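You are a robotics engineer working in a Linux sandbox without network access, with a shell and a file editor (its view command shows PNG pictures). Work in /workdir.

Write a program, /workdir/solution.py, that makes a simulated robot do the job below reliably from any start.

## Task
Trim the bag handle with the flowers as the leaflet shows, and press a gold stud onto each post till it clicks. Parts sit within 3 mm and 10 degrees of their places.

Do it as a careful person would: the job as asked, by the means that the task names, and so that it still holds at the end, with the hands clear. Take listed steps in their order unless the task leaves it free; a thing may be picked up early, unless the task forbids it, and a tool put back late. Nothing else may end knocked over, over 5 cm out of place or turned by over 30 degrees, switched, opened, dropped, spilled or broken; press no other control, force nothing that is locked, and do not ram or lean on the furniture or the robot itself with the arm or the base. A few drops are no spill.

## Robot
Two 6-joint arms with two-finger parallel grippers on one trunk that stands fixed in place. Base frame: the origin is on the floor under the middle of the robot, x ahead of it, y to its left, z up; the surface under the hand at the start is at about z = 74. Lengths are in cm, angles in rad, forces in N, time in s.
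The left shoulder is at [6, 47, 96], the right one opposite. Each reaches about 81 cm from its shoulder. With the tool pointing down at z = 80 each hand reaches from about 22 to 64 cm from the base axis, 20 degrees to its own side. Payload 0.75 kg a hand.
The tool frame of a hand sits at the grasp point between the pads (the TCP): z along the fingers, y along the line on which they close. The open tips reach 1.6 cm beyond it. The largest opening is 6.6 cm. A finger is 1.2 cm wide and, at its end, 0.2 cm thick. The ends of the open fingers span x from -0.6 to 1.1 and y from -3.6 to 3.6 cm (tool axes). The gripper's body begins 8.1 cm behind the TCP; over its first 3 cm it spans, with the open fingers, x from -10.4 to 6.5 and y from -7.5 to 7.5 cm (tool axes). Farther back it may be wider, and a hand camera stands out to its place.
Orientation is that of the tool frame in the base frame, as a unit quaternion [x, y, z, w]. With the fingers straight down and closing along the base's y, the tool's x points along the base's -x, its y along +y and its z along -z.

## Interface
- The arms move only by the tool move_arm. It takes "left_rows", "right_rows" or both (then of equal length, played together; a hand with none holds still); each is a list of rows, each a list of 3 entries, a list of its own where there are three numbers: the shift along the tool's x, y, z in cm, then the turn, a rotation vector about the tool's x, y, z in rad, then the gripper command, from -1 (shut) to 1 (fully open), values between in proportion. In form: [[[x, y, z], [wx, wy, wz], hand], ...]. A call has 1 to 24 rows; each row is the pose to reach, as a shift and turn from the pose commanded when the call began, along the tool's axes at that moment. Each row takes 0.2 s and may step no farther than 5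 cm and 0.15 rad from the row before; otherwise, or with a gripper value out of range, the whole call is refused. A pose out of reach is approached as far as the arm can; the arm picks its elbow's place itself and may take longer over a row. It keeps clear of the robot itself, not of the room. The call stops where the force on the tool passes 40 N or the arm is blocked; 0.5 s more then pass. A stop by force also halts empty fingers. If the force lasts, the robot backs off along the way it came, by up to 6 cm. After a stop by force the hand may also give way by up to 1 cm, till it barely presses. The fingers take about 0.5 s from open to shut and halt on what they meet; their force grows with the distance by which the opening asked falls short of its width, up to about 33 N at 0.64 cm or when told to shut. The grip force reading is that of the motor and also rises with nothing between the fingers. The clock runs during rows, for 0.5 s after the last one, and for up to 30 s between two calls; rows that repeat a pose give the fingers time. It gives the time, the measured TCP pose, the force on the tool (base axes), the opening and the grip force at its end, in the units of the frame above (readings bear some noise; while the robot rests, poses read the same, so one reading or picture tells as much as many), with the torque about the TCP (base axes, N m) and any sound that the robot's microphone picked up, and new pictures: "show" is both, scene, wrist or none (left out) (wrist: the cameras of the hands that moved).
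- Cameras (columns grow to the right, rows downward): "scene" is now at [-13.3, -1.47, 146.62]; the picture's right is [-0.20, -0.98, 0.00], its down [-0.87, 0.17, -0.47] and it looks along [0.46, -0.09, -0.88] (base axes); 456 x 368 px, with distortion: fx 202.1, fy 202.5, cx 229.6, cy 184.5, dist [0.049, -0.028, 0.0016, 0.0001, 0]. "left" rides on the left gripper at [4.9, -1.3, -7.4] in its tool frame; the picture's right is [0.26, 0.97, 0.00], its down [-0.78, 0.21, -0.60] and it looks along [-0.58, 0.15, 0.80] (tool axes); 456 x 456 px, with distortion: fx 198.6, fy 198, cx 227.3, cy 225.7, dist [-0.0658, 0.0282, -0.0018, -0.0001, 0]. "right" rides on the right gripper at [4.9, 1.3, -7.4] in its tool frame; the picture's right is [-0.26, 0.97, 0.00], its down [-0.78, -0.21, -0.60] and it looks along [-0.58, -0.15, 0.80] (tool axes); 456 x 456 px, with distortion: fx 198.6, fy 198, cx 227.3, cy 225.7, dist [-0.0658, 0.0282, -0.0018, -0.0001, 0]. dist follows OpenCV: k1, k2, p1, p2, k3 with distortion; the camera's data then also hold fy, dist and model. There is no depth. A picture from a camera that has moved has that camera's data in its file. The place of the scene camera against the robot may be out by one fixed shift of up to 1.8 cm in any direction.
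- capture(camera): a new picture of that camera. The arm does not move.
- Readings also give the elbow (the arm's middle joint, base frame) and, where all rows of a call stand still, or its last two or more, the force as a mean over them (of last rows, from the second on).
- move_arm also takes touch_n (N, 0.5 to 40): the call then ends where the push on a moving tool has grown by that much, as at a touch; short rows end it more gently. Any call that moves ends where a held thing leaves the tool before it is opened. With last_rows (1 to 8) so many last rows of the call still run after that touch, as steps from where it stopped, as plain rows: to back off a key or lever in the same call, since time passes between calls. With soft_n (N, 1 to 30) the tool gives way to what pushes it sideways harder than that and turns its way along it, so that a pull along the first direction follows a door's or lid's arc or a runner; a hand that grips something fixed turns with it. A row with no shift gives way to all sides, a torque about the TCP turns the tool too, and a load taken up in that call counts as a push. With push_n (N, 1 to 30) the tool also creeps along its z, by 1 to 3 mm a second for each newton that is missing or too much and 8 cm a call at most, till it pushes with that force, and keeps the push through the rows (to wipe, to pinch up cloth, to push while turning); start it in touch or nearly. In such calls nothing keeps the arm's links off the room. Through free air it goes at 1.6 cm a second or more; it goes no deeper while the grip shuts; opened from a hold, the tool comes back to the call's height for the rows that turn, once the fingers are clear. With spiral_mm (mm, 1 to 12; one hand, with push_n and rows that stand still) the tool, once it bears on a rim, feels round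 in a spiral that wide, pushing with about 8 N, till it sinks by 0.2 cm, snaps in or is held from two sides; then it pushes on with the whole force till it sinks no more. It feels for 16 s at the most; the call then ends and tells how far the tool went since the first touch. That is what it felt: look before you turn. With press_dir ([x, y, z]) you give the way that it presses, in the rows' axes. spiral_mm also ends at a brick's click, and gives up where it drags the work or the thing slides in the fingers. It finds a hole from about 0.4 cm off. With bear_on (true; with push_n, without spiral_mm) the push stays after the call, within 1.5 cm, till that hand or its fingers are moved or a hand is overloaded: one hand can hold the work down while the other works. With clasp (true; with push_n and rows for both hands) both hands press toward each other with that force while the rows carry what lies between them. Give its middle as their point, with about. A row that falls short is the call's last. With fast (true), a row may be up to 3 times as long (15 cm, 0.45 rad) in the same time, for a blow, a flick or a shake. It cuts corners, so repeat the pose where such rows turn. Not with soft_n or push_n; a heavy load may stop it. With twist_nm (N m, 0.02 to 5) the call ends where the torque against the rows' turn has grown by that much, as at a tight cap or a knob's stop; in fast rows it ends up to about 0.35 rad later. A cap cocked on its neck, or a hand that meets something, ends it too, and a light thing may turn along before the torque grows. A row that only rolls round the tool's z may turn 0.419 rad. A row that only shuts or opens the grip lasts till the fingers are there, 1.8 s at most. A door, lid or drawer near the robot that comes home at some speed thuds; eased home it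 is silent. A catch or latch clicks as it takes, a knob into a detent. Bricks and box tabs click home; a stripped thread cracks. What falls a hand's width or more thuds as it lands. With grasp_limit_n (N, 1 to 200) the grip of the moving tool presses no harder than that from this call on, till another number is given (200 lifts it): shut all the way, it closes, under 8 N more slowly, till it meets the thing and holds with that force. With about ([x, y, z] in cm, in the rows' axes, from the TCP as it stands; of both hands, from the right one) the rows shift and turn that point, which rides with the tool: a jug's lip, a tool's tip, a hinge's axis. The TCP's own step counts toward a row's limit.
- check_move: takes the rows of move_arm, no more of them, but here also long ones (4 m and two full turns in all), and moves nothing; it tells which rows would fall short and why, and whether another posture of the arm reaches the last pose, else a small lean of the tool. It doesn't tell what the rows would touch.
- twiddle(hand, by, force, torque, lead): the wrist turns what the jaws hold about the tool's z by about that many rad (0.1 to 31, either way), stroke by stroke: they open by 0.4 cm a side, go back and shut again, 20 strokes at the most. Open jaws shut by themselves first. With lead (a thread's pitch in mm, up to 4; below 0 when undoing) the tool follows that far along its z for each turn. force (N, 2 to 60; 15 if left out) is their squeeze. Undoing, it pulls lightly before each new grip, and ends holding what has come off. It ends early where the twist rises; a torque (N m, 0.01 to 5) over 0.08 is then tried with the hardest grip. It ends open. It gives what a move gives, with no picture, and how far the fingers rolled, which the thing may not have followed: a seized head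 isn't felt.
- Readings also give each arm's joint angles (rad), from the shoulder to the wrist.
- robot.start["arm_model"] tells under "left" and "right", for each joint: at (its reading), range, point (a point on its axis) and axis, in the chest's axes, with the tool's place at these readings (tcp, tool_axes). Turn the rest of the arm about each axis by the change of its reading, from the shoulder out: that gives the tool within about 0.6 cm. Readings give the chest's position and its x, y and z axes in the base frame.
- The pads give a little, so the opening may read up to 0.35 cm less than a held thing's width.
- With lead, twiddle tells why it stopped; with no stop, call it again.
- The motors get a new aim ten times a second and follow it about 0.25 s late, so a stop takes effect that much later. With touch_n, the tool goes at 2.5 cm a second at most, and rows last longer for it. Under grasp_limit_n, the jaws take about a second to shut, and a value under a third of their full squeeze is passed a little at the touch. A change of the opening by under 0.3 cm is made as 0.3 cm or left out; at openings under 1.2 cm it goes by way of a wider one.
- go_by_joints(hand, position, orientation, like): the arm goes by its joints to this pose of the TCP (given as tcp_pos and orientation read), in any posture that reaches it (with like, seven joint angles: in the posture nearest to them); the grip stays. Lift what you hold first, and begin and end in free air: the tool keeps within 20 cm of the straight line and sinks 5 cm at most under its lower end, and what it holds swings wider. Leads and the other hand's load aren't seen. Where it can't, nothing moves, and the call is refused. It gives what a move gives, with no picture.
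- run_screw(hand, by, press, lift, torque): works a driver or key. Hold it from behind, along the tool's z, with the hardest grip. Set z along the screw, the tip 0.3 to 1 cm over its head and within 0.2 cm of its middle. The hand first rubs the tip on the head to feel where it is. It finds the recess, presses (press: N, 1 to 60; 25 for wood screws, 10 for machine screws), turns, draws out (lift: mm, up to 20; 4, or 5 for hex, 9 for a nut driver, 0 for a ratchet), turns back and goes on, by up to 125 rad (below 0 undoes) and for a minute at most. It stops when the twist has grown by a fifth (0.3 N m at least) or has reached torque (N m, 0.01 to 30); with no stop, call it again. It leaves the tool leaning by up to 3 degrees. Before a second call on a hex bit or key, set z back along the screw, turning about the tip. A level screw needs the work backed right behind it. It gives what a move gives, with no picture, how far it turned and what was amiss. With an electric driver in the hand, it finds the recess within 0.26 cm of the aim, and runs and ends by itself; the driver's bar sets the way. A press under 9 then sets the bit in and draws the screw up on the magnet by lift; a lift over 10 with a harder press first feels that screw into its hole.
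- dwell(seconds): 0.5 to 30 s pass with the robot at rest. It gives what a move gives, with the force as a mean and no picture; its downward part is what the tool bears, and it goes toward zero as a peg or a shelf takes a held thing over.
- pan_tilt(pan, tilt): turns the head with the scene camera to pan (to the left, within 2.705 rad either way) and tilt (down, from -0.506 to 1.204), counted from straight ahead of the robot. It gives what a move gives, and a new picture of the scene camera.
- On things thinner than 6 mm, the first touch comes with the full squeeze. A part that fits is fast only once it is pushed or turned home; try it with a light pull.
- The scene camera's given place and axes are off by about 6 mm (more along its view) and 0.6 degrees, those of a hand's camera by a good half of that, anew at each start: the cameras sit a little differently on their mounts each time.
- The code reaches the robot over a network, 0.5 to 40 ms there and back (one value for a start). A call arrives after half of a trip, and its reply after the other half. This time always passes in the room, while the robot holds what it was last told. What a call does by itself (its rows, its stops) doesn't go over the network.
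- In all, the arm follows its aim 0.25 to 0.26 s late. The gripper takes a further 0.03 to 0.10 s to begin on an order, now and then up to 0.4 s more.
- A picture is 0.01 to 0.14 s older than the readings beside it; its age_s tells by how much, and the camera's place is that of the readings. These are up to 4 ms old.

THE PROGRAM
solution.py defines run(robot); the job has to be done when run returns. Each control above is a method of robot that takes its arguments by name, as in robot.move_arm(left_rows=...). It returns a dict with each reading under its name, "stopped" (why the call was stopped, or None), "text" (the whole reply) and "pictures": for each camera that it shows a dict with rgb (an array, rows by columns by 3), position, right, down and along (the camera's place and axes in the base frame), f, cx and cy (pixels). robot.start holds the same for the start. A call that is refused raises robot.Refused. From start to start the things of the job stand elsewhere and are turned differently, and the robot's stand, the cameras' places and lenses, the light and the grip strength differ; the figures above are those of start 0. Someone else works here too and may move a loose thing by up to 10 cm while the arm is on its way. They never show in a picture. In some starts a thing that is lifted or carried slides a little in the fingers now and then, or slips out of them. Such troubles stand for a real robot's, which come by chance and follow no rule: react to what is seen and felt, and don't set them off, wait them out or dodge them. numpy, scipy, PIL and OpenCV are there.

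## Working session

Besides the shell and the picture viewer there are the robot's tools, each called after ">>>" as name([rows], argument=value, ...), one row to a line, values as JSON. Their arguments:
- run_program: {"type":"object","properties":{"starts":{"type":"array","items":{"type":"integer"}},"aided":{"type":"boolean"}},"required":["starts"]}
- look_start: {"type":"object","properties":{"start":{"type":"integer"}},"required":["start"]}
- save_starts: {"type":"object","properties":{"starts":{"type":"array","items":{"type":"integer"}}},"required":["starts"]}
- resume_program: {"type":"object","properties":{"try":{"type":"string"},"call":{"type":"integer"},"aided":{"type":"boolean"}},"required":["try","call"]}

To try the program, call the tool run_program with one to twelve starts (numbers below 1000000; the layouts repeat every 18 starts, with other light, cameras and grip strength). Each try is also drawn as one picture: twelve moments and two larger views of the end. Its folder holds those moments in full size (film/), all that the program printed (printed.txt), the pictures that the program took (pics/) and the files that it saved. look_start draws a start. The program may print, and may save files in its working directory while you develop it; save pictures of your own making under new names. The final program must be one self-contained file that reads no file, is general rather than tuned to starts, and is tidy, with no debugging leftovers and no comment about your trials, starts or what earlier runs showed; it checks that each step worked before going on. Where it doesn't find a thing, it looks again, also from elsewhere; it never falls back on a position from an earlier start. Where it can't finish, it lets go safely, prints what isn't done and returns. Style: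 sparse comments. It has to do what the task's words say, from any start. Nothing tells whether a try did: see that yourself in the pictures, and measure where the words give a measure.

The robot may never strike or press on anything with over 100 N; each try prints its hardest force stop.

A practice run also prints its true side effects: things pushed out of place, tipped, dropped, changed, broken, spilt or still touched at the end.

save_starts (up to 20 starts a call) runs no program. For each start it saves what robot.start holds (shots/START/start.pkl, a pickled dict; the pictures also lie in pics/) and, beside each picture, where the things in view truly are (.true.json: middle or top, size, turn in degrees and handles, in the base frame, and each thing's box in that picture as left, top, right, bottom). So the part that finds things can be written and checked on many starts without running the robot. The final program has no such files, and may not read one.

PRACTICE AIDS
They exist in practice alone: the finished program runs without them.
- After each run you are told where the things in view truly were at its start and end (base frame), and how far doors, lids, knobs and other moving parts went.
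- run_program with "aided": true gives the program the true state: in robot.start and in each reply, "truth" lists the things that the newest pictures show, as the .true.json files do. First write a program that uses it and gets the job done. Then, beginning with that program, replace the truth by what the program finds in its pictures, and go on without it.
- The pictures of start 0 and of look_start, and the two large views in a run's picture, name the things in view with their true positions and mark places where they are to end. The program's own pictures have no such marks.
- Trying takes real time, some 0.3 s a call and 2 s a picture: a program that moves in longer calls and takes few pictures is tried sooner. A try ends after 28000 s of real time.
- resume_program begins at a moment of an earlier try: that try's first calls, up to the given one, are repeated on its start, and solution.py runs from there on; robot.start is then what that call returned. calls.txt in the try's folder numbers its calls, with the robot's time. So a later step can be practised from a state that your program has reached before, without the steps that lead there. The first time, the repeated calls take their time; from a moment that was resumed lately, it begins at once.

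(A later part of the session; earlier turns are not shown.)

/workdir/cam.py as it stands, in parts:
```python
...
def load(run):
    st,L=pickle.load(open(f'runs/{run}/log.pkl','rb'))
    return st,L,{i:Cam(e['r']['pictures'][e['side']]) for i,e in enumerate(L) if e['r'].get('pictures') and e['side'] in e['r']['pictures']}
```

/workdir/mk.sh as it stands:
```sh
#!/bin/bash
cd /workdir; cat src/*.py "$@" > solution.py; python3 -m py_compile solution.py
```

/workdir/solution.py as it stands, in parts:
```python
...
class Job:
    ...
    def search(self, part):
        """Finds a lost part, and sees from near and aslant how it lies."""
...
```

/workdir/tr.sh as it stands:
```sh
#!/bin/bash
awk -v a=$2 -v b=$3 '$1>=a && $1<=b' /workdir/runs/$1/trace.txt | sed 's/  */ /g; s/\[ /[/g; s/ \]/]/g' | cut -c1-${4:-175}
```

```bash
cd /workdir && ./tr.sh 031_start41 17 36 170 | grep -v hndl | head -40; ./tr.sh 031_start41 80 90 170 | grep -v hndl; python3 - <<'E'
import pickle,numpy as np
from scipy.spatial.transform import Rotation
st,L,F=pickle.load(open('/workdir/runs/031_start41/log.pkl','rb'))
for i in (20,21,22,33,34,35,47,48,85,86):
    r=L[i-1][2]; s=[k for k in r['pictures']][0]; M=Rotation.from_quat(r[s+'_orientation']).as_matrix()
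    print(i,s,r[s+'_tcp_pos'],M[:,1].round(2),M[:,2].round(2),r[s+'_wrist_force'])
E
```

```text
17 found LARGE [49.74 -2.3 76.21] y-30
17 choose right tilt 0.74 strain 1.10 [49.36 -3.07 75.24]
18 part LARGE white sh 0.96 [49.63 -2.86 75.81] d [0.11 0.28 -0.36 -1.24 -0.63 -0.99] T(49.5 -2.4 74.4 y-24 t40)
18 choose right tilt 0.74 strain 1.15 [49.36 -3.07 75.24]
19 part LARGE white sh 0.77 [49.5 -2.85 76.09] d [-0.03 -0.2 0.23 -0.3 -0.2 -0.79] T(49.5 -2.4 74.4 y-24 t40)
20 part LARGE white sh 0.79 [49.59 -2.89 76.11] d [0.1 0. -0.01 -0.13 0.46 0.32] T(49.5 -2.4 74.4 y-24 t40)
21 part LARGE white sh 0.61 [49.61 -2.85 76.14] d [0.02 0.02 0.05 -1.78 2.6 0.87] T(49.6 -2.3 74.5 y-25 t40)
22 SNAG something is in the way
22 RECOVER
24 part LARGE white sh 0.11 [49.57 -3.16 75.76] d [-0.01 0.02 0.26 0.84 0.13 4.25] T(49.5 -2.5 74.5 y-26 t40)
24 is_on_post False 0.0
25 part LARGE white sh 0.23 [49.29 -3.06 75.14] d [-0.1 -0.02 -0.1 0.45 -1.15 7.81] T(49.5 -2.5 74.5 y-26 t40)
25 is_on_post False 0.0
25 IS_PUT_RIGHT 1
26 part LARGE blue sh 0.66 [49.76 2.48 75.49] d [-0.14 0.1 -0.07 -0.47 -0.47 0.11] T(49.5 2.6 75.4 y-23 t0)
26 is_on_post True 6.5
26 IS_PUT_RIGHT 0
27 part LARGE pink sh 0.87 [49.76 8.13 75.39] d [-0.13 0.03 -0.06 -0.87 -0.78 0.43] T(49.4 8.1 75.4 y-30 t0)
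27 is_on_post True -0.6
27 TAKE the large white flower 2
27 SEARCH the large white flower
28 fallen [50.6 -1.2 74.5] LARGE 0.79 t37 y-31 z76.1 | LARGE_OVER 0.42 t34 y-30 z75.8 | T(49.5 -2.5 74.5 y-26 t40)
29 found LARGE [49.72 -2.39 76.15] y-31
29 choose right tilt 0.80 strain 1.38 [49.31 -3.17 75.24]
31 part LARGE white sh 0.94 [49.54 -2.97 75.84] d [0.13 0.12 -0.33 -0.97 -0.24 -0.72] T(49.5 -2.5 74.5 y-26 t40)
31 choose right tilt 0.80 strain 1.35 [49.31 -3.17 75.24]
32 part LARGE white sh 0.86 [49.52 -2.95 76.07] d [0.03 -0.12 0.19 0.05 -0.37 0.2] T(49.5 -2.5 74.5 y-26 t40)
33 part LARGE white sh 0.77 [49.62 -3.01 76.03] d [0.1 0.03 -0.06 0.53 0.18 -0.56] T(49.5 -2.5 74.5 y-26 t40)
34 part LARGE white sh 0.57 [49.68 -3.04 76.04] d [0.07 0. -0.01 0.17 -0.08 0.59] T(49.5 -2.5 74.5 y-26 t40)
35 SNAG something is in the way
35 RECOVER
80 found LARGE [49.81 -2.43 76.04] y27
80 choose right tilt 0.80 strain 2.39 [49.4 -3.22 75.22]
82 part LARGE white sh 0.97 [49.64 -3.12 75.81] d [0.08 0. -0.26 -0.85 0.72 0.33] T(49.5 -2.7 74.5 y-27 t40)
82 choose right tilt 0.80 strain 2.35 [49.4 -3.22 75.22]
83 part LARGE white sh 0.90 [49.5 -3.1 76.11] d [-0.23 -0.06 0.24 -0.35 0.17 -0.56] T(49.5 -2.7 74.5 y-27 t40)
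84 part LARGE white sh 0.70 [49.63 -3.15 76.03] d [0.13 -0.06 -0.09 0.25 -0.53 -0.55] T(49.5 -2.7 74.5 y-27 t40)
85 part LARGE white sh 0.68 [49.75 -3.19 76.02] d [0.09 -0.09 -0.02 -0.52 -1.07 0.67] T(49.5 -2.7 74.5 y-27 t40)
86 SNAG something is in the way
86 RECOVER
88 part LARGE white sh 0.85 [49.68 -3.03 75.4] d [-0.09 0.08 -0.11 -0.33 -0.81 0.14] T(49.5 -3.1 75.4 y-32 t0)
88 is_on_post True -1.9
88 IS_PUT_RIGHT 1
89 part LARGE blue sh 0.70 [49.84 2.49 75.48] d [-0.14 0.13 -0.08 -0.41 -0.24 -0.3] T(49.5 2.6 75.4 y-16 t0)
89 is_on_post True 14.1
89 IS_PUT_RIGHT 0
90 part LARGE pink sh 0.89 [49.76 8.16 75.37] d [-0.1 0.03 -0.07 -0.29 -1.01 0.22] T(49.5 8.1 75.4 y-30 t0)
90 is_on_post True -0.6
90 MOUNT the large purple flower 3
90 TAKE the large purple flower 3
90 choose right tilt 0.62 strain 1.11 [49.54 -8.59 75.54]
20 right [49.17, -1.61, 79.73] [-0.5   0.68 -0.54] [ 0.58 -0.2  -0.79] [-1.8, -3.2, 2.2]
21 right [49.25, -1.52, 78.37] [-0.51  0.68 -0.53] [ 0.57 -0.2  -0.79] [-5.6, -7.9, 4.0]
22 right [49.54, -1.62, 78.3] [-0.51  0.69 -0.51] [ 0.53 -0.22 -0.82] [-4.6, -7.2, 5.3]
33 right [49.35, -2.02, 79.44] [-0.52  0.7  -0.49] [ 0.54 -0.18 -0.82] [-1.6, -2.1, 0.8]
34 right [49.67, -1.88, 78.35] [-0.51  0.71 -0.49] [ 0.55 -0.17 -0.82] [-3.5, -5.8, 2.0]
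35 right [49.7, -1.81, 78.28] [-0.52  0.71 -0.48] [ 0.55 -0.16 -0.82] [2.0, 4.1, 6.0]
47 right [49.52, -2.05, 78.31] [-0.5   0.71 -0.5 ] [ 0.55 -0.19 -0.82] [-3.5, -4.4, 4.1]
48 right [49.83, -1.67, 78.29] [-0.5   0.72 -0.49] [ 0.55 -0.17 -0.81] [-2.1, -0.5, 5.4]
85 right [49.43, -2.12, 78.34] [-0.49  0.71 -0.5 ] [ 0.56 -0.18 -0.81] [-0.1, -0.8, 2.1]
86 right [49.55, -1.91, 78.33] [-0.5   0.7  -0.51] [ 0.58 -0.17 -0.8 ] [-0.3, 3.3, 5.6]
```

```bash
cd /workdir && ./mk.sh dev/hooks.py
```

```text
(no output)
```

>>> run_program(starts=[41,37], aided=true)

```text
start 41: the program ran to its end; ended at 860 s after 374 calls; force stops 0; side effects: none; picture: runs/032_start41/film.png
truly, at the start (base frame, cm): large flower middle [37.0, 22.9, 75.8], turned -48.0 degrees; large flower middle [29.7, 28.1, 75.8], turned -99.0 degrees; large flower middle [35.9, 15.0, 75.8], turned -31.0 degrees; large flower middle [27.4, 12.3, 75.8], turned -65.0 degrees; large flower middle [28.5, 20.2, 75.8], turned -82.0 degrees; small flower middle [31.5, -21.6, 75.8], turned -73.0 degrees; small flower middle [38.2, -24.8, 75.8], turned -22.0 degrees; small flower middle [31.5, -15.0, 75.8], turned -90.0 degrees; small flower middle [38.1, -18.3, 75.8], turned -39.0 degrees; small flower middle [31.5, -28.2, 75.8], turned -56.0 degrees; press stud middle [25.5, -18.7, 74.7], turned -41.0 degrees; press stud middle [33.4, 35.5, 74.7], turned -82.0 degrees; press stud middle [29.9, -5.2, 74.7], turned 2.0 degrees; press stud middle [41.5, -4.2, 74.7], turned -94.0 degrees; press stud middle [44.4, -13.2, 74.7], turned 62.0 degrees; large peg board middle [32.5, 19.6, 75.0], turned -99.0 degrees
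truly, at the end (base frame, cm): large flower middle [49.5, 8.3, 75.8], turned -30.0 degrees; large flower middle [49.5, 2.7, 75.8], turned -29.0 degrees; large flower middle [49.5, -2.9, 75.8], turned -90.0 degrees; large flower middle [49.5, -8.5, 75.8], turned -148.0 degrees; large flower middle [49.5, -14.1, 75.8], turned -145.0 degrees; small flower middle [49.5, 8.2, 76.1], turned -90.0 degrees; small flower middle [49.6, 2.7, 76.1], turned -19.0 degrees; small flower middle [49.5, -3.0, 76.1], turned -90.0 degrees; small flower middle [49.6, -8.5, 76.1], turned -16.0 degrees; press stud middle [49.6, 8.3, 76.8], turned -30.0 degrees; press stud middle [49.6, 2.7, 76.8], turned 37.0 degrees; press stud middle [49.5, -8.5, 76.8], turned -96.0 degrees; press stud middle [49.5, -2.9, 76.8], turned 90.0 degrees; letter c stamp middle [37.4, -53.7, 76.0], turned -90.0 degrees; small peg board middle [34.7, -21.9, 75.0], turned -90.0 degrees; letter e stamp middle [43.6, -53.7, 76.0], turned -90.0 degrees
60 snag the large white flower has swung in the fingers 
67 not on post 2 large
74 found LARGE T(41.2 4.8 74.0 y-89 t0)
Done: ten flowers sit in their places and five studs have clicked.
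END 0 1 0 2 5 | 0 -1 0 2 4 | 0.8 0.8 0.8 0.8 0.8
seated 15 calls 374 cpu 112

start 37: the program ran to its end; ended at 944 s after 414 calls; force stops 0; side effects: none; picture: runs/032_start37/film.png
truly, at the start (base frame, cm): large flower middle [35.5, 22.6, 75.8], turned -33.0 degrees; large flower middle [27.1, 25.7, 75.8], turned -84.0 degrees; large flower middle [36.4, 14.6, 75.8], turned -16.0 degrees; large flower middle [28.9, 9.8, 75.8], turned -50.0 degrees; large flower middle [28.0, 17.7, 75.8], turned -67.0 degrees; small flower middle [34.4, -28.9, 75.8], turned -76.0 degrees; small flower middle [40.8, -32.6, 75.8], turned -25.0 degrees; small flower middle [34.7, -22.4, 75.8], turned -93.0 degrees; small flower middle [41.2, -26.0, 75.8], turned -42.0 degrees; small flower middle [34.0, -35.5, 75.8], turned -59.0 degrees; press stud middle [32.6, -8.9, 74.7], turned -154.0 degrees; press stud middle [37.8, -11.6, 74.7], turned 28.0 degrees; press stud middle [23.5, 2.2, 74.7], turned -49.0 degrees; press stud middle [27.5, -2.3, 74.7], turned 72.0 degrees; small peg board middle [37.6, -29.1, 75.0], turned -93.0 degrees; large peg board middle [31.9, 18.2, 75.0], turned -84.0 degrees
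truly, at the end (base frame, cm): large flower middle [49.4, 8.3, 75.8], turned -30.0 degrees; large flower middle [49.4, 2.7, 75.8], turned -90.0 degrees; large flower middle [49.4, -2.9, 75.8], turned 30.0 degrees; large flower middle [49.4, -8.5, 75.8], turned -89.0 degrees; large flower middle [49.4, -14.1, 75.8], turned -150.0 degrees; small flower middle [49.4, 8.2, 76.1], turned -90.0 degrees; small flower middle [49.5, 2.7, 76.1], turned -18.0 degrees; small flower middle [49.5, -2.9, 76.1], turned -18.0 degrees; small flower middle [49.5, -8.5, 76.1], turned -16.0 degrees; press stud middle [49.5, 8.3, 76.8], turned -141.0 degrees; press stud middle [49.4, -8.5, 76.8], turned 47.0 degrees; press stud middle [49.4, -2.9, 76.8], turned -101.0 degrees; press stud middle [49.5, 2.7, 76.8], turned 130.0 degrees; small peg board middle [37.3, -29.4, 75.0], turned -93.0 degrees; letter c stamp middle [37.4, -53.7, 76.0], turned -90.0 degrees; letter e stamp middle [43.6, -53.7, 76.0], turned -90.0 degrees
296 no click 0 34
322 no click 1 34
349 no click 2 34
379 no click 3 34
Done: ten flowers sit in their places and five studs have clicked.
END 0 0 0 1 0 | 0 0 0 2 1 | 0.8 0.8 0.8 0.8 0.8
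seated 15 calls 414 cpu 124
```

```bash
cd /workdir && rm -rf src_v7 && cp -r src src_v7 && ./mk.sh && python3 - <<'E'
import ast,re,collections
s=open('/workdir/solution.py').read(); t=ast.parse(s)
defs=set()
for n in ast.walk(t):
    if isinstance(n,(ast.FunctionDef,ast.ClassDef)): defs.add(n.name)
    if isinstance(n,ast.Name) and isinstance(n.ctx,ast.Store): defs.add(n.id)
    if isinstance(n,ast.Attribute) and isinstance(n.ctx,ast.Store): defs.add(n.attr)
    if isinstance(n,ast.arg): defs.add(n.arg)
used=collections.Counter([n.id for n in ast.walk(t) if isinstance(n,ast.Name) and isinstance(n.ctx,ast.Load)]+[n.attr for n in ast.walk(t) if isinstance(n,ast.Attribute) and isinstance(n.ctx,ast.Load)])
print('unused',[d for d in defs if not used[d] and not d.startswith('__')])
print(len(s.splitlines()),'lines; longest',max(map(len,s.splitlines())))
print([l.strip()[:90] for l in s.splitlines() if re.search(r'truth|debug|trial|open\(|print\(|pickle|DEV',l)])
print([l.strip() for l in s.splitlines() if l.strip().startswith('#') and '----' not in l])
E
grep -c "'brass'\|'leather'\|'wood'" solution.py; md5sum solution.py
```

```text
unused ['_']
1538 lines; longest 146
["print('Not done: the flowers on post %d do not sit right.' % (index + 1))", "print('Done: ten flowers sit in their places and five studs have clicked.')", "print('Stopped: %s. Not done: %s.' % (trouble, ', '.join(left)))"]
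["# The handle's origin is the foot of the middle post; its x runs from the ring to the red tab.", "# The full opening, and the outlines of the open fingertips in the tool frame with y toward the camera's side.", '# A large flower is held in two notches; a small one by a notch and a petal or, from far aslant, by two petals.', "# The leaflet's colours, from the ring to the red tab.", '# How far beyond its true place the outline of a held part puts it, in a level line of sight.']
7
ae29ce9083cd5ad7aa9fa79b8c6372a7  solution.py
```

>>> run_program(starts=[108,109,110,111,112,113,114,115,116,117,118,119])

```text
start 108: the program ran to its end; ended at 1004 s after 423 calls; force stops 1, the hardest at 43 N; side effects: none; picture: runs/033_start108/film.png
truly, at the start (base frame, cm): large flower middle [39.5, 27.3, 75.8], turned -39.0 degrees; large flower middle [31.6, 31.3, 75.8], turned -90.0 degrees; large flower middle [39.5, 19.3, 75.8], turned -22.0 degrees; large flower middle [31.4, 15.3, 75.8], turned -56.0 degrees; large flower middle [31.5, 23.3, 75.8], turned -73.0 degrees; small flower middle [40.3, -17.3, 75.8], turned -69.0 degrees; small flower middle [47.2, -20.2, 75.8], turned -18.0 degrees; small flower middle [39.9, -10.8, 75.8], turned -86.0 degrees; small flower middle [46.7, -13.6, 75.8], turned -35.0 degrees; small flower middle [40.8, -23.9, 75.8], turned -52.0 degrees; press stud middle [34.9, -2.8, 74.7], turned 52.0 degrees; press stud middle [33.7, -34.1, 74.7], turned 134.0 degrees; press stud middle [41.7, 1.9, 74.7], turned 91.0 degrees; press stud middle [60.6, 32.9, 74.7], turned -60.0 degrees; press stud middle [47.9, 8.4, 74.7], turned 30.0 degrees; small peg board middle [43.6, -17.1, 75.0], turned -86.0 degrees
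truly, at the end (base frame, cm): large flower middle [54.6, 13.3, 75.8], turned -90.0 degrees; large flower middle [54.6, 7.7, 75.8], turned -90.0 degrees; large flower middle [54.6, 2.1, 75.8], turned 30.0 degrees; large flower middle [54.5, -3.5, 75.8], turned -90.0 degrees; large flower middle [54.5, -9.1, 75.8], turned -89.0 degrees; small flower middle [54.7, 13.2, 76.1], turned -17.0 degrees; small flower middle [54.6, 7.7, 76.1], turned 54.0 degrees; small flower middle [54.6, 2.0, 76.1], turned -91.0 degrees; small flower middle [54.6, -3.5, 76.1], turned -18.0 degrees; small flower middle [54.6, -9.2, 76.1], turned -16.0 degrees; press stud middle [54.6, 13.3, 76.8], turned 66.0 degrees; press stud middle [54.6, -9.1, 76.8], turned 88.0 degrees; press stud middle [54.6, -3.5, 76.8], turned 92.0 degrees; press stud middle [54.6, 2.1, 76.8], turned -121.0 degrees; press stud middle [54.6, 7.7, 76.8], turned 64.0 degrees; letter c stamp middle [42.4, -48.7, 76.0], turned -90.0 degrees
Done: ten flowers sit in their places and five studs have clicked.

start 109: the program ran to its end; ended at 1051 s after 444 calls; force stops 0; side effects: none; picture: runs/033_start109/film.png
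truly, at the start (base frame, cm): large flower middle [35.5, 22.6, 75.8], turned -33.0 degrees; large flower middle [27.1, 25.7, 75.8], turned -84.0 degrees; large flower middle [36.4, 14.6, 75.8], turned -16.0 degrees; large flower middle [28.9, 9.8, 75.8], turned -50.0 degrees; large flower middle [28.0, 17.7, 75.8], turned -67.0 degrees; small flower middle [34.4, -28.9, 75.8], turned -76.0 degrees; small flower middle [40.8, -32.6, 75.8], turned -25.0 degrees; small flower middle [34.7, -22.4, 75.8], turned -93.0 degrees; small flower middle [41.2, -26.0, 75.8], turned -42.0 degrees; small flower middle [34.0, -35.5, 75.8], turned -59.0 degrees; press stud middle [32.6, -8.9, 74.7], turned -154.0 degrees; press stud middle [37.8, -11.6, 74.7], turned 28.0 degrees; press stud middle [24.4, -14.7, 74.7], turned 167.0 degrees; press stud middle [23.5, 2.2, 74.7], turned -49.0 degrees; press stud middle [27.5, -2.3, 74.7], turned 72.0 degrees; small peg board middle [37.6, -29.1, 75.0], turned -93.0 degrees
truly, at the end (base frame, cm): large flower middle [49.5, 8.1, 75.8], turned -31.0 degrees; large flower middle [49.4, 2.5, 75.8], turned -151.0 degrees; large flower middle [49.4, -3.1, 75.8], turned 31.0 degrees; large flower middle [49.5, -8.7, 75.8], turned -89.0 degrees; large flower middle [49.4, -14.3, 75.8], turned 150.0 degrees; small flower middle [49.5, -3.1, 76.1], turned -18.0 degrees; small flower middle [49.6, -8.8, 76.1], turned -17.0 degrees; press stud middle [49.4, -8.7, 76.8], turned 40.0 degrees; small peg board middle [37.5, -29.4, 75.0], turned -93.0 degrees; letter c stamp middle [37.4, -53.7, 76.0], turned -90.0 degrees; letter e stamp middle [43.6, -53.7, 76.0], turned -90.0 degrees; letter a stamp middle [37.4, -58.9, 76.0], turned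 -90.0 degrees; large peg board middle [31.8, 18.2, 75.0], turned -84.0 degrees; heart stamp middle [43.6, -58.9, 76.0], turned -90.0 degrees; letter m stamp middle [37.4, -64.1, 76.0], turned -90.0 degrees; type board middle [40.5, -61.5, 74.3], turned -90.0 degrees
Stopped: a gold stud was not found. Not done: 1 studs.

start 110: the program ran to its end; ended at 1083 s after 470 calls; force stops 1, the hardest at 45 N; side effects: none; picture: runs/033_start110/film.png
truly, at the start (base frame, cm): large flower middle [47.8, 35.8, 75.8], turned -30.0 degrees; large flower middle [39.3, 38.5, 75.8], turned -81.0 degrees; large flower middle [49.0, 27.9, 75.8], turned -13.0 degrees; large flower middle [41.8, 22.7, 75.8], turned -47.0 degrees; large flower middle [40.5, 30.6, 75.8], turned -64.0 degrees; small flower middle [43.6, -18.4, 75.8], turned -75.0 degrees; small flower middle [50.2, -21.8, 75.8], turned -24.0 degrees; small flower middle [43.8, -11.8, 75.8], turned -92.0 degrees; small flower middle [50.4, -15.3, 75.8], turned -41.0 degrees; small flower middle [43.4, -24.9, 75.8], turned -58.0 degrees; press stud middle [41.0, -6.0, 74.7], turned -38.0 degrees; press stud middle [33.5, 34.1, 74.7], turned -9.0 degrees; press stud middle [36.9, -0.4, 74.7], turned -110.0 degrees; press stud middle [42.2, 14.0, 74.7], turned -170.0 degrees; press stud middle [49.4, 0.0, 74.7], turned -7.0 degrees; large peg board middle [44.5, 31.2, 75.0], turned -81.0 degrees
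truly, at the end (base frame, cm): large flower middle [59.6, 18.2, 75.8], turned -32.0 degrees; large flower middle [59.6, 12.6, 75.8], turned -148.0 degrees; large flower middle [59.6, 6.9, 75.8], turned -150.0 degrees; large flower middle [59.6, 1.4, 75.8], turned -91.0 degrees; large flower middle [59.5, -4.3, 75.8], turned -28.0 degrees; small flower middle [59.7, 18.1, 76.1], turned -21.0 degrees; small flower middle [59.7, 12.6, 76.1], turned 54.0 degrees; press stud middle [59.6, 18.1, 76.8], turned 52.0 degrees; press stud middle [59.6, 12.5, 76.8], turned -131.0 degrees; large peg board middle [44.0, 31.4, 75.0], turned -81.0 degrees; letter c stamp middle [47.4, -43.7, 76.0], turned -90.0 degrees; letter a stamp middle [47.4, -48.9, 76.0], turned -90.0 degrees; letter m stamp middle [47.4, -54.1, 76.0], turned -90.0 degrees; letter e stamp middle [53.6, -43.7, 76.0], turned -90.0 degrees; heart stamp middle [53.6, -48.9, 76.0], turned -90.0 degrees; type board middle [50.5, -51.5, 74.3], turned -90.0 degrees
Done: ten flowers sit in their places and five studs have clicked.

start 111: the program ran to its end; ended at 941 s after 385 calls; force stops 1, the hardest at 40 N; side effects: wj small blue on the floor; picture: runs/033_start111/film.png
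truly, at the start (base frame, cm): large flower middle [48.7, 36.3, 75.8], turned -37.0 degrees; large flower middle [40.6, 40.1, 75.8], turned -88.0 degrees; large flower middle [48.9, 28.3, 75.8], turned -20.0 degrees; large flower middle [41.1, 24.1, 75.8], turned -54.0 degrees; large flower middle [40.8, 32.1, 75.8], turned -71.0 degrees; small flower middle [43.3, -8.8, 75.8], turned -88.0 degrees; small flower middle [48.9, -13.6, 75.8], turned -37.0 degrees; small flower middle [44.9, -2.4, 75.8], turned -105.0 degrees; small flower middle [50.5, -7.2, 75.8], turned -54.0 degrees; small flower middle [41.6, -15.2, 75.8], turned -71.0 degrees; press stud middle [35.7, 51.8, 74.7], turned 16.0 degrees; press stud middle [34.9, 20.8, 74.7], turned 18.0 degrees; press stud middle [36.0, -24.3, 74.7], turned -42.0 degrees; press stud middle [33.7, 32.8, 74.7], turned -49.0 degrees; small peg board middle [46.5, -9.5, 75.0], turned -105.0 degrees; large peg board middle [44.8, 32.2, 75.0], turned -88.0 degrees
truly, at the end (base frame, cm): large flower middle [59.4, 23.1, 75.8], turned -90.0 degrees; large flower middle [59.5, 17.6, 75.8], turned -152.0 degrees; large flower middle [59.4, 11.9, 75.8], turned -30.0 degrees; large flower middle [59.5, 6.3, 75.8], turned 29.0 degrees; large flower middle [59.5, 0.7, 75.8], turned -150.0 degrees; small flower middle [59.4, 11.8, 76.1], turned -91.0 degrees; press stud middle [47.2, 5.0, 74.7], turned 19.0 degrees; press stud middle [36.0, -24.3, 74.7], turned -42.0 degrees; letter c stamp middle [47.4, -38.7, 76.0], turned -90.0 degrees; large peg board middle [44.9, 32.4, 75.0], turned -88.0 degrees; letter a stamp middle [47.4, -43.9, 76.0], turned -90.0 degrees; letter m stamp middle [47.4, -49.1, 76.0], turned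 -90.0 degrees; letter e stamp middle [53.6, -38.7, 76.0], turned -90.0 degrees; type board middle [50.5, -46.5, 74.3], turned -90.0 degrees; heart stamp middle [53.6, -43.9, 76.0], turned -90.0 degrees; letter l stamp middle [53.6, -49.1, 76.0], turned -90.0 degrees
Stopped: the small blue flower was not found. Not done: the small blue flower, 5 studs.

start 112: the program ran to its end; ended at 936 s after 417 calls; force stops 0; side effects: none; picture: runs/033_start112/film.png
truly, at the start (base frame, cm): large flower middle [46.3, 17.2, 75.8], turned -40.0 degrees; large flower middle [38.4, 21.4, 75.8], turned -91.0 degrees; large flower middle [46.1, 9.2, 75.8], turned -23.0 degrees; large flower middle [38.1, 5.4, 75.8], turned -57.0 degrees; large flower middle [38.2, 13.4, 75.8], turned -74.0 degrees; small flower middle [41.4, -30.8, 75.8], turned -59.0 degrees; small flower middle [48.6, -32.3, 75.8], turned -8.0 degrees; small flower middle [39.7, -24.4, 75.8], turned -76.0 degrees; small flower middle [47.0, -25.9, 75.8], turned -25.0 degrees; small flower middle [43.0, -37.2, 75.8], turned -42.0 degrees; press stud middle [45.0, -16.4, 74.7], turned 78.0 degrees; press stud middle [66.8, 8.6, 74.7], turned 178.0 degrees; press stud middle [56.1, 15.9, 74.7], turned -34.0 degrees; press stud middle [34.4, -14.6, 74.7], turned -158.0 degrees; press stud middle [32.1, -27.0, 74.7], turned 38.0 degrees; large peg board middle [42.2, 13.3, 75.0], turned -91.0 degrees
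truly, at the end (base frame, cm): large flower middle [59.6, 3.2, 75.8], turned -89.0 degrees; large flower middle [59.6, -2.5, 75.8], turned -90.0 degrees; large flower middle [59.6, -8.0, 75.8], turned -29.0 degrees; large flower middle [59.6, -13.7, 75.8], turned -88.0 degrees; large flower middle [59.6, -19.2, 75.8], turned -149.0 degrees; small flower middle [59.7, 3.1, 76.1], turned -13.0 degrees; small flower middle [59.7, -2.4, 76.1], turned 54.0 degrees; press stud middle [59.6, -2.4, 76.8], turned 169.0 degrees; press stud middle [59.6, 3.2, 76.8], turned -69.0 degrees; small peg board middle [44.1, -30.1, 75.0], turned -75.0 degrees; letter c stamp middle [47.4, -58.7, 76.0], turned -90.0 degrees; large peg board middle [42.2, 13.2, 75.0], turned -91.0 degrees; letter a stamp middle [47.4, -63.9, 76.0], turned -90.0 degrees; letter e stamp middle [53.6, -58.7, 76.0], turned -90.0 degrees; heart stamp middle [53.6, -63.9, 76.0], turned -90.0 degrees
Done: ten flowers sit in their places and five studs have clicked.

start 113: the program ran to its end; ended at 914 s after 397 calls; force stops 0; side effects: none; picture: runs/033_start113/film.png
truly, at the start (base frame, cm): large flower middle [37.0, 23.0, 75.8], turned -48.0 degrees; large flower middle [29.7, 28.1, 75.8], turned -99.0 degrees; large flower middle [35.9, 15.0, 75.8], turned -31.0 degrees; large flower middle [27.3, 12.3, 75.8], turned -65.0 degrees; large flower middle [28.5, 20.2, 75.8], turned -82.0 degrees; small flower middle [31.5, -21.6, 75.8], turned -73.0 degrees; small flower middle [38.2, -24.8, 75.8], turned -22.0 degrees; small flower middle [31.5, -15.0, 75.8], turned -90.0 degrees; small flower middle [38.1, -18.2, 75.8], turned -39.0 degrees; small flower middle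 [31.5, -28.2, 75.8], turned -56.0 degrees; press stud middle [33.3, 35.5, 74.7], turned -82.0 degrees; press stud middle [29.9, -5.1, 74.7], turned 2.0 degrees; press stud middle [41.5, -4.2, 74.7], turned -94.0 degrees; press stud middle [44.4, -13.1, 74.7], turned 62.0 degrees; large peg board middle [32.5, 19.6, 75.0], turned -99.0 degrees; small peg board middle [34.8, -21.5, 75.0], turned -90.0 degrees
truly, at the end (base frame, cm): large flower middle [49.6, 8.1, 75.8], turned -31.0 degrees; large flower middle [49.5, 2.5, 75.8], turned -29.0 degrees; large flower middle [49.5, -3.0, 75.8], turned -30.0 degrees; large flower middle [49.6, -8.6, 75.8], turned -150.0 degrees; large flower middle [49.6, -14.2, 75.8], turned -150.0 degrees; small flower middle [49.6, 8.1, 76.1], turned -20.0 degrees; small flower middle [49.6, 2.6, 76.1], turned 55.0 degrees; small flower middle [49.6, -3.1, 76.1], turned -89.0 degrees; press stud middle [49.5, 8.1, 76.8], turned -34.0 degrees; press stud middle [49.5, 2.5, 76.8], turned -80.0 degrees; press stud middle [49.5, -3.1, 76.8], turned 91.0 degrees; letter c stamp middle [37.4, -53.7, 76.0], turned -90.0 degrees; small peg board middle [34.7, -21.6, 75.0], turned -90.0 degrees; letter e stamp middle [43.6, -53.7, 76.0], turned -90.0 degrees; large peg board middle [32.4, 19.7, 75.0], turned -99.0 degrees; letter a stamp middle [37.4, -58.9, 76.0], turned -90.0 degrees
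Done: ten flowers sit in their places and five studs have clicked.

start 114: the program ran to its end; ended at 1344 s after 561 calls; force stops 0; side effects: none; picture: runs/033_start114/film.png
truly, at the start (base frame, cm): large flower middle [40.9, 24.8, 75.8], turned -46.0 degrees; large flower middle [33.4, 29.8, 75.8], turned -97.0 degrees; large flower middle [39.9, 16.9, 75.8], turned -29.0 degrees; large flower middle [31.4, 13.9, 75.8], turned -63.0 degrees; large flower middle [32.4, 21.9, 75.8], turned -80.0 degrees; small flower middle [28.9, -18.9, 75.8], turned -76.0 degrees; small flower middle [35.3, -22.6, 75.8], turned -25.0 degrees; small flower middle [29.3, -12.3, 75.8], turned -93.0 degrees; small flower middle [35.7, -16.0, 75.8], turned -42.0 degrees; small flower middle [28.5, -25.5, 75.8], turned -59.0 degrees; press stud middle [36.2, 0.7, 74.7], turned -49.0 degrees; press stud middle [26.6, -32.9, 74.7], turned -140.0 degrees; press stud middle [32.1, 1.5, 74.7], turned 95.0 degrees; press stud middle [29.4, 6.6, 74.7], turned 16.0 degrees; press stud middle [44.7, 2.8, 74.7], turned 84.0 degrees; small peg board middle [32.2, -19.0, 75.0], turned -93.0 degrees
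truly, at the end (base frame, cm): large flower middle [49.6, 13.3, 75.8], turned -28.0 degrees; large flower middle [49.6, 7.7, 75.8], turned -151.0 degrees; large flower middle [49.6, 2.1, 75.8], turned -29.0 degrees; large flower middle [49.5, -3.5, 75.8], turned -90.0 degrees; large flower middle [49.6, -9.0, 75.8], turned -151.0 degrees; small flower middle [49.5, 13.3, 76.1], turned -161.0 degrees; small flower middle [49.7, 7.8, 76.1], turned 53.0 degrees; small flower middle [49.6, 2.1, 76.1], turned -90.0 degrees; press stud middle [49.6, 13.3, 76.8], turned -22.0 degrees; press stud middle [49.6, 7.7, 76.8], turned 108.0 degrees; press stud middle [49.6, 2.1, 76.8], turned 35.0 degrees; letter c stamp middle [37.4, -48.7, 76.0], turned -90.0 degrees; letter e stamp middle [43.6, -48.7, 76.0], turned -90.0 degrees; letter a stamp middle [37.4, -53.9, 76.0], turned -90.0 degrees; large peg board middle [36.4, 21.4, 75.0], turned -96.0 degrees; heart stamp middle [43.6, -53.9, 76.0], turned -90.0 degrees
Done: ten flowers sit in their places and five studs have clicked.

start 115: the program ran to its end; ended at 1464 s after 635 calls; force stops 1, the hardest at 40 N; side effects: none; picture: runs/033_start115/film.png
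truly, at the start (base frame, cm): large flower middle [36.8, 25.8, 75.8], turned -34.0 degrees; large flower middle [28.5, 29.0, 75.8], turned -85.0 degrees; large flower middle [37.6, 17.8, 75.8], turned -17.0 degrees; large flower middle [30.0, 13.1, 75.8], turned -51.0 degrees; large flower middle [29.2, 21.0, 75.8], turned -68.0 degrees; small flower middle [33.9, -18.4, 75.8], turned -66.0 degrees; small flower middle [40.9, -20.8, 75.8], turned -15.0 degrees; small flower middle [33.0, -11.9, 75.8], turned -83.0 degrees; small flower middle [40.1, -14.3, 75.8], turned -32.0 degrees; small flower middle [34.8, -24.9, 75.8], turned -49.0 degrees; press stud middle [29.2, -36.2, 74.7], turned -168.0 degrees; press stud middle [37.7, -2.2, 74.7], turned 51.0 degrees; press stud middle [22.5, -19.2, 74.7], turned -7.0 degrees; press stud middle [24.0, 3.3, 74.7], turned -126.0 degrees; small peg board middle [37.2, -17.9, 75.0], turned -83.0 degrees; large peg board middle [33.2, 21.4, 75.0], turned -85.0 degrees
truly, at the end (base frame, cm): large flower middle [49.6, 13.1, 75.8], turned -30.0 degrees; large flower middle [49.6, 7.4, 75.8], turned -33.0 degrees; large flower middle [49.6, 1.9, 75.8], turned 29.0 degrees; large flower middle [49.6, -3.8, 75.8], turned -150.0 degrees; large flower middle [49.6, -9.3, 75.8], turned -89.0 degrees; small flower middle [49.7, 13.1, 76.1], turned -17.0 degrees; small flower middle [49.7, 7.5, 76.1], turned 51.0 degrees; small flower middle [49.6, 1.9, 76.1], turned -96.0 degrees; press stud middle [49.6, 7.5, 76.8], turned -69.0 degrees; press stud middle [49.6, 1.9, 76.8], turned 89.0 degrees; press stud middle [49.6, 13.1, 76.8], turned -91.0 degrees; letter c stamp middle [37.4, -48.7, 76.0], turned -90.0 degrees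; letter e stamp middle [43.6, -48.7, 76.0], turned -90.0 degrees; letter a stamp middle [37.4, -53.9, 76.0], turned -90.0 degrees; large peg board middle [32.7, 21.7, 75.0], turned -84.0 degrees; heart stamp middle [43.6, -53.9, 76.0], turned -90.0 degrees
Done: ten flowers sit in their places and five studs have clicked.

start 116: the program ran to its end; ended at 1010 s after 421 calls; force stops 0; side effects: none; picture: runs/033_start116/film.png
truly, at the start (base frame, cm): large flower middle [41.0, 17.0, 75.8], turned -47.0 degrees; large flower middle [33.6, 22.1, 75.8], turned -98.0 degrees; large flower middle [40.0, 9.1, 75.8], turned -30.0 degrees; large flower middle [31.5, 6.2, 75.8], turned -64.0 degrees; large flower middle [32.6, 14.2, 75.8], turned -81.0 degrees; small flower middle [32.3, -22.3, 75.8], turned -84.0 degrees; small flower middle [38.2, -26.8, 75.8], turned -33.0 degrees; small flower middle [33.5, -15.8, 75.8], turned -101.0 degrees; small flower middle [39.4, -20.3, 75.8], turned -50.0 degrees; small flower middle [31.0, -28.8, 75.8], turned -67.0 degrees; press stud middle [25.1, -12.3, 74.7], turned 109.0 degrees; press stud middle [33.8, 39.2, 74.7], turned 19.0 degrees; press stud middle [22.0, 14.9, 74.7], turned -70.0 degrees; press stud middle [38.6, -7.6, 74.7], turned -106.0 degrees; press stud middle [29.1, -9.4, 74.7], turned -6.0 degrees; small peg board middle [35.5, -22.9, 75.0], turned -101.0 degrees
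truly, at the end (base frame, cm): large flower middle [49.5, 13.3, 75.8], turned -30.0 degrees; large flower middle [49.4, 7.7, 75.8], turned -91.0 degrees; large flower middle [49.4, 2.1, 75.8], turned -30.0 degrees; large flower middle [49.4, -3.5, 75.8], turned -90.0 degrees; large flower middle [49.4, -9.2, 75.8], turned -32.0 degrees; small flower middle [49.5, 13.3, 76.1], turned -17.0 degrees; small flower middle [49.4, 7.7, 76.1], turned 52.0 degrees; small flower middle [49.4, 2.0, 76.1], turned -92.0 degrees; small flower middle [49.5, -3.5, 76.1], turned -19.0 degrees; small flower middle [49.5, -9.2, 76.1], turned -18.0 degrees; press stud middle [49.4, -3.5, 76.8], turned 179.0 degrees; press stud middle [49.4, 13.3, 76.8], turned -70.0 degrees; press stud middle [49.4, 2.1, 76.8], turned -9.0 degrees; press stud middle [49.4, -9.1, 76.8], turned -121.0 degrees; press stud middle [49.4, 7.7, 76.8], turned 22.0 degrees; letter c stamp middle [37.4, -48.7, 76.0], turned -90.0 degrees
Done: ten flowers sit in their places and five studs have clicked.

start 117: the program ran to its end; ended at 1096 s after 490 calls; force stops 0; side effects: none; picture: runs/033_start117/film.png
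truly, at the start (base frame, cm): large flower middle [47.7, 34.6, 75.8], turned -41.0 degrees; large flower middle [39.9, 38.9, 75.8], turned -92.0 degrees; large flower middle [47.4, 26.6, 75.8], turned -24.0 degrees; large flower middle [39.2, 22.9, 75.8], turned -58.0 degrees; large flower middle [39.6, 30.9, 75.8], turned -75.0 degrees; small flower middle [40.9, -15.5, 75.8], turned -90.0 degrees; small flower middle [46.3, -20.5, 75.8], turned -39.0 degrees; small flower middle [42.8, -9.2, 75.8], turned -107.0 degrees; small flower middle [48.2, -14.2, 75.8], turned -56.0 degrees; small flower middle [38.9, -21.8, 75.8], turned -73.0 degrees; press stud middle [67.5, -9.1, 74.7], turned -33.0 degrees; press stud middle [39.9, 13.5, 74.7], turned 175.0 degrees; press stud middle [57.9, 33.3, 74.7], turned -177.0 degrees; press stud middle [45.0, 12.8, 74.7], turned -147.0 degrees; press stud middle [41.6, 2.6, 74.7], turned -87.0 degrees; small peg board middle [44.0, -16.4, 75.0], turned -107.0 degrees
truly, at the end (base frame, cm): large flower middle [59.5, 18.2, 75.8], turned -28.0 degrees; large flower middle [59.5, 12.7, 75.8], turned -152.0 degrees; large flower middle [59.5, 7.1, 75.8], turned 30.0 degrees; large flower middle [59.5, 1.5, 75.8], turned -25.0 degrees; large flower middle [59.6, -4.0, 75.8], turned -88.0 degrees; small flower middle [59.6, 18.2, 76.1], turned -16.0 degrees; small flower middle [59.6, 12.7, 76.1], turned -21.0 degrees; small flower middle [59.6, 7.1, 76.1], turned -18.0 degrees; small flower middle [59.5, 1.4, 76.1], turned -87.0 degrees; small flower middle [59.7, -4.1, 76.1], turned -13.0 degrees; press stud middle [59.6, 1.5, 76.8], turned -12.0 degrees; press stud middle [59.6, -4.1, 76.8], turned 126.0 degrees;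 press stud middle [59.5, 7.1, 76.8], turned 140.0 degrees; press stud middle [59.5, 18.3, 76.8], turned -161.0 degrees; press stud middle [59.5, 12.7, 76.8], turned -41.0 degrees; large peg board middle [42.9, 30.8, 75.0], turned -92.0 degrees
Done: ten flowers sit in their places and five studs have clicked.

start 118: the program ran to its end; ended at 1029 s after 440 calls; force stops 0; side effects: none; picture: runs/033_start118/film.png
truly, at the start (base frame, cm): large flower middle [47.1, 26.1, 75.8], turned -32.0 degrees; large flower middle [38.6, 29.1, 75.8], turned -83.0 degrees; large flower middle [48.1, 18.2, 75.8], turned -15.0 degrees; large flower middle [40.7, 13.2, 75.8], turned -49.0 degrees; large flower middle [39.6, 21.1, 75.8], turned -66.0 degrees; small flower middle [41.6, -18.1, 75.8], turned -84.0 degrees; small flower middle [47.5, -22.6, 75.8], turned -33.0 degrees; small flower middle [42.8, -11.7, 75.8], turned -101.0 degrees; small flower middle [48.8, -16.1, 75.8], turned -50.0 degrees; small flower middle [40.4, -24.6, 75.8], turned -67.0 degrees; press stud middle [33.6, -16.7, 74.7], turned -157.0 degrees; press stud middle [53.0, 1.5, 74.7], turned 123.0 degrees; press stud middle [31.8, 17.3, 74.7], turned -67.0 degrees; press stud middle [41.2, -0.8, 74.7], turned -142.0 degrees; press stud middle [47.4, 6.7, 74.7], turned 178.0 degrees; large peg board middle [43.6, 21.7, 75.0], turned -83.0 degrees
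truly, at the end (base frame, cm): large flower middle [59.6, 8.3, 75.8], turned -88.0 degrees; large flower middle [59.5, 2.8, 75.8], turned -29.0 degrees; large flower middle [59.5, -2.9, 75.8], turned -94.0 degrees; large flower middle [59.5, -8.6, 75.8], turned -90.0 degrees; large flower middle [59.5, -14.1, 75.8], turned -90.0 degrees; small flower middle [59.6, 8.3, 76.1], turned -15.0 degrees; small flower middle [59.6, 2.7, 76.1], turned -19.0 degrees; small flower middle [59.4, -3.0, 76.1], turned -164.0 degrees; small flower middle [59.6, -8.6, 76.1], turned -17.0 degrees; small flower middle [59.6, -14.2, 76.1], turned -18.0 degrees; press stud middle [59.5, -14.1, 76.8], turned -129.0 degrees; press stud middle [59.6, 8.3, 76.8], turned 138.0 degrees; press stud middle [59.5, -2.9, 76.8], turned -96.0 degrees; press stud middle [59.6, 2.7, 76.8], turned -97.0 degrees; press stud middle [59.5, -8.5, 76.8], turned 132.0 degrees; large peg board middle [42.9, 22.0, 75.0], turned -83.0 degrees
Done: ten flowers sit in their places and five studs have clicked.

start 119: the program ran to its end; ended at 1025 s after 526 calls; force stops 0; side effects: none; picture: runs/033_start119/film.png
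truly, at the start (base frame, cm): large flower middle [51.5, 34.2, 75.8], turned -44.0 degrees; large flower middle [43.8, 38.9, 75.8], turned -95.0 degrees; large flower middle [50.8, 26.2, 75.8], turned -27.0 degrees; large flower middle [42.5, 22.9, 75.8], turned -61.0 degrees; large flower middle [43.2, 30.9, 75.8], turned -78.0 degrees; small flower middle [41.8, -8.2, 75.8], turned -46.0 degrees; small flower middle [49.2, -8.0, 75.8], turned 5.0 degrees; small flower middle [38.8, -2.3, 75.8], turned -63.0 degrees; small flower middle [46.2, -2.2, 75.8], turned -12.0 degrees; small flower middle [44.9, -14.0, 75.8], turned -29.0 degrees; press stud middle [37.4, -21.6, 74.7], turned -51.0 degrees; press stud middle [41.2, 9.5, 74.7], turned 94.0 degrees; press stud middle [36.5, 11.5, 74.7], turned 151.0 degrees; press stud middle [50.5, 9.9, 74.7], turned 139.0 degrees; large peg board middle [47.2, 30.6, 75.0], turned -95.0 degrees; small peg board middle [44.7, -6.6, 75.0], turned -63.0 degrees
truly, at the end (base frame, cm): large flower middle [59.5, 23.3, 75.8], turned -90.0 degrees; large flower middle [59.4, 17.7, 75.8], turned -150.0 degrees; large flower middle [59.4, 12.1, 75.8], turned -30.0 degrees; large flower middle [34.2, 17.7, 74.4], turned 18.0 degrees; large flower middle [43.1, 30.9, 75.8], turned -78.0 degrees; small flower middle [41.8, -8.2, 75.8], turned -46.0 degrees; small flower middle [49.2, -8.0, 75.8], turned 5.0 degrees; small flower middle [38.8, -2.3, 75.8], turned -63.0 degrees; small flower middle [46.2, -2.2, 75.8], turned -12.0 degrees; small flower middle [44.9, -14.0, 75.8], turned -29.0 degrees; press stud middle [37.4, -21.6, 74.7], turned -51.0 degrees; press stud middle [41.2, 9.5, 74.7], turned 94.0 degrees; press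 stud middle [36.5, 11.5, 74.7], turned 151.0 degrees; press stud middle [50.5, 9.9, 74.7], turned 139.0 degrees; letter c stamp middle [47.4, -38.7, 76.0], turned -90.0 degrees; letter a stamp middle [47.4, -43.9, 76.0], turned -90.0 degrees
Stopped: the large purple flower would not go onto post 4. Not done: the large purple flower, the large yellow flower, the small white flower, the small yellow flower, the small red flower, the small pink flower, the small blue flower, 5 studs.
```

```bash
cd /workdir && ls runs/033_start109 && ls runs/033_start109/pics | wc -l && ls runs/033_start109/pics | tail -4 && cat $(ls runs/033_start109/pics/*.json | tail -1) | head -c 700; echo; sed -n 1,4p runs/033_start109/calls.txt; ls runs/033_start109/film
```

```text
calls.txt
film
film.png
pics
printed.txt
solution.py
644
496_left.json
496_left.png
497_left.json
497_left.png
{"position": [23.27, 50.51, 95.13], "right": [-0.2576, 0.9661, -0.0208], "down": [0.7165, 0.2054, 0.6668], "along": [0.6484, 0.1568, -0.745], "f": 198.6, "cx": 227.3, "cy": 225.7, "fy": 198.0, "dist": [-0.0658, 0.0282, -0.0018, -0.0001, 0], "model": "radial", "age_s": 0.026}
1 4.0 s move_arm
2 4.8 s go_by_joints
3 6.7 s move_arm
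4 7.4 s go_by_joints
00_0s.png
01_44s.png
02_81s.png
03_123s.png
04_176s.png
05_249s.png
06_389s.png
07_538s.png
08_703s.png
09_823s.png
10_944s.png
11_1051s.png
```

View /workdir/runs/033_start109/film.png

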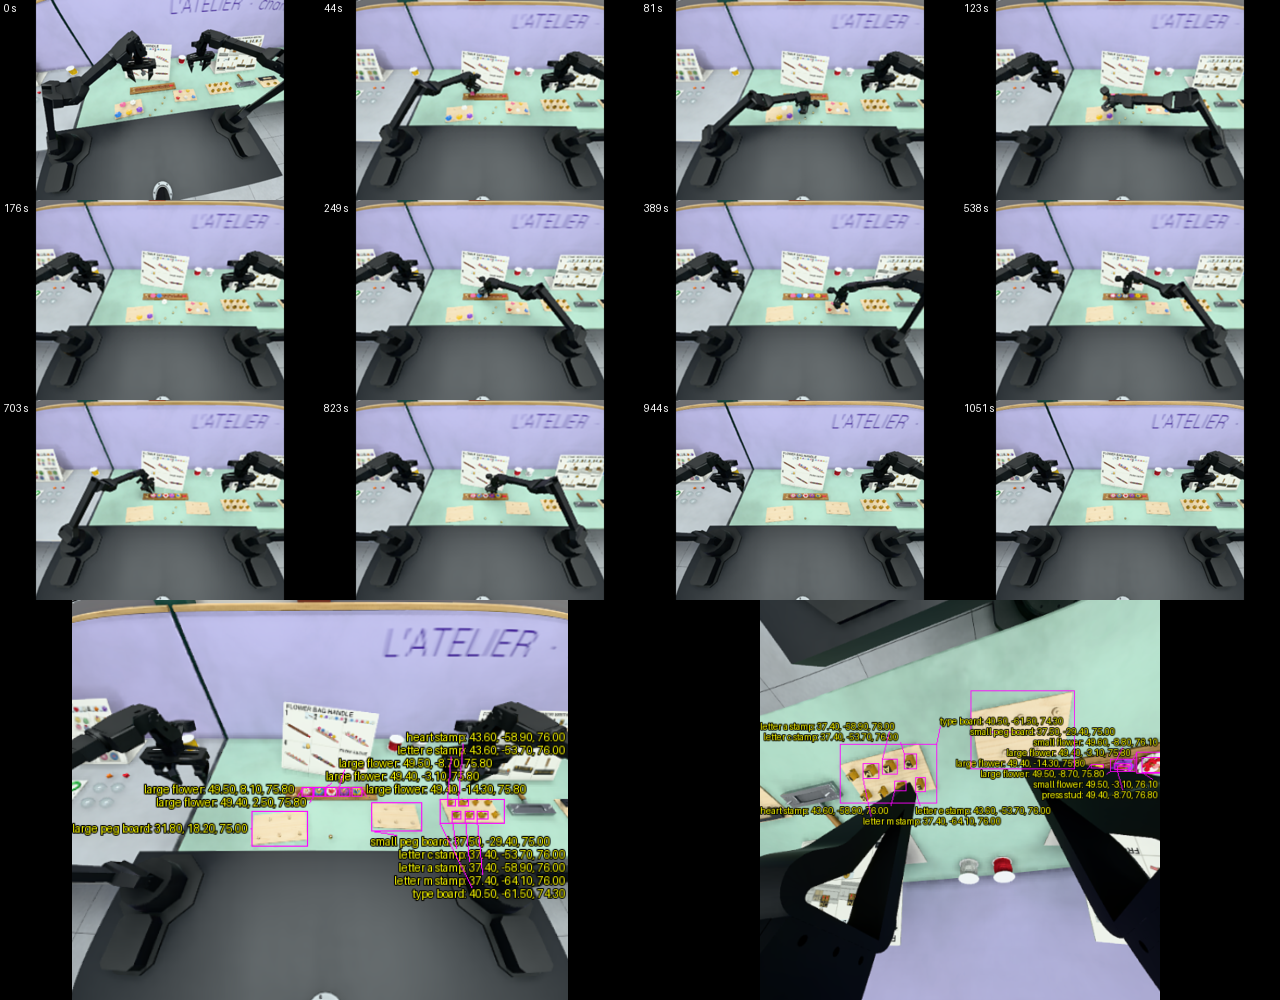

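```bash
cd /workdir && ./mk.sh dev/hooks.py
```

```text
(no output)
```

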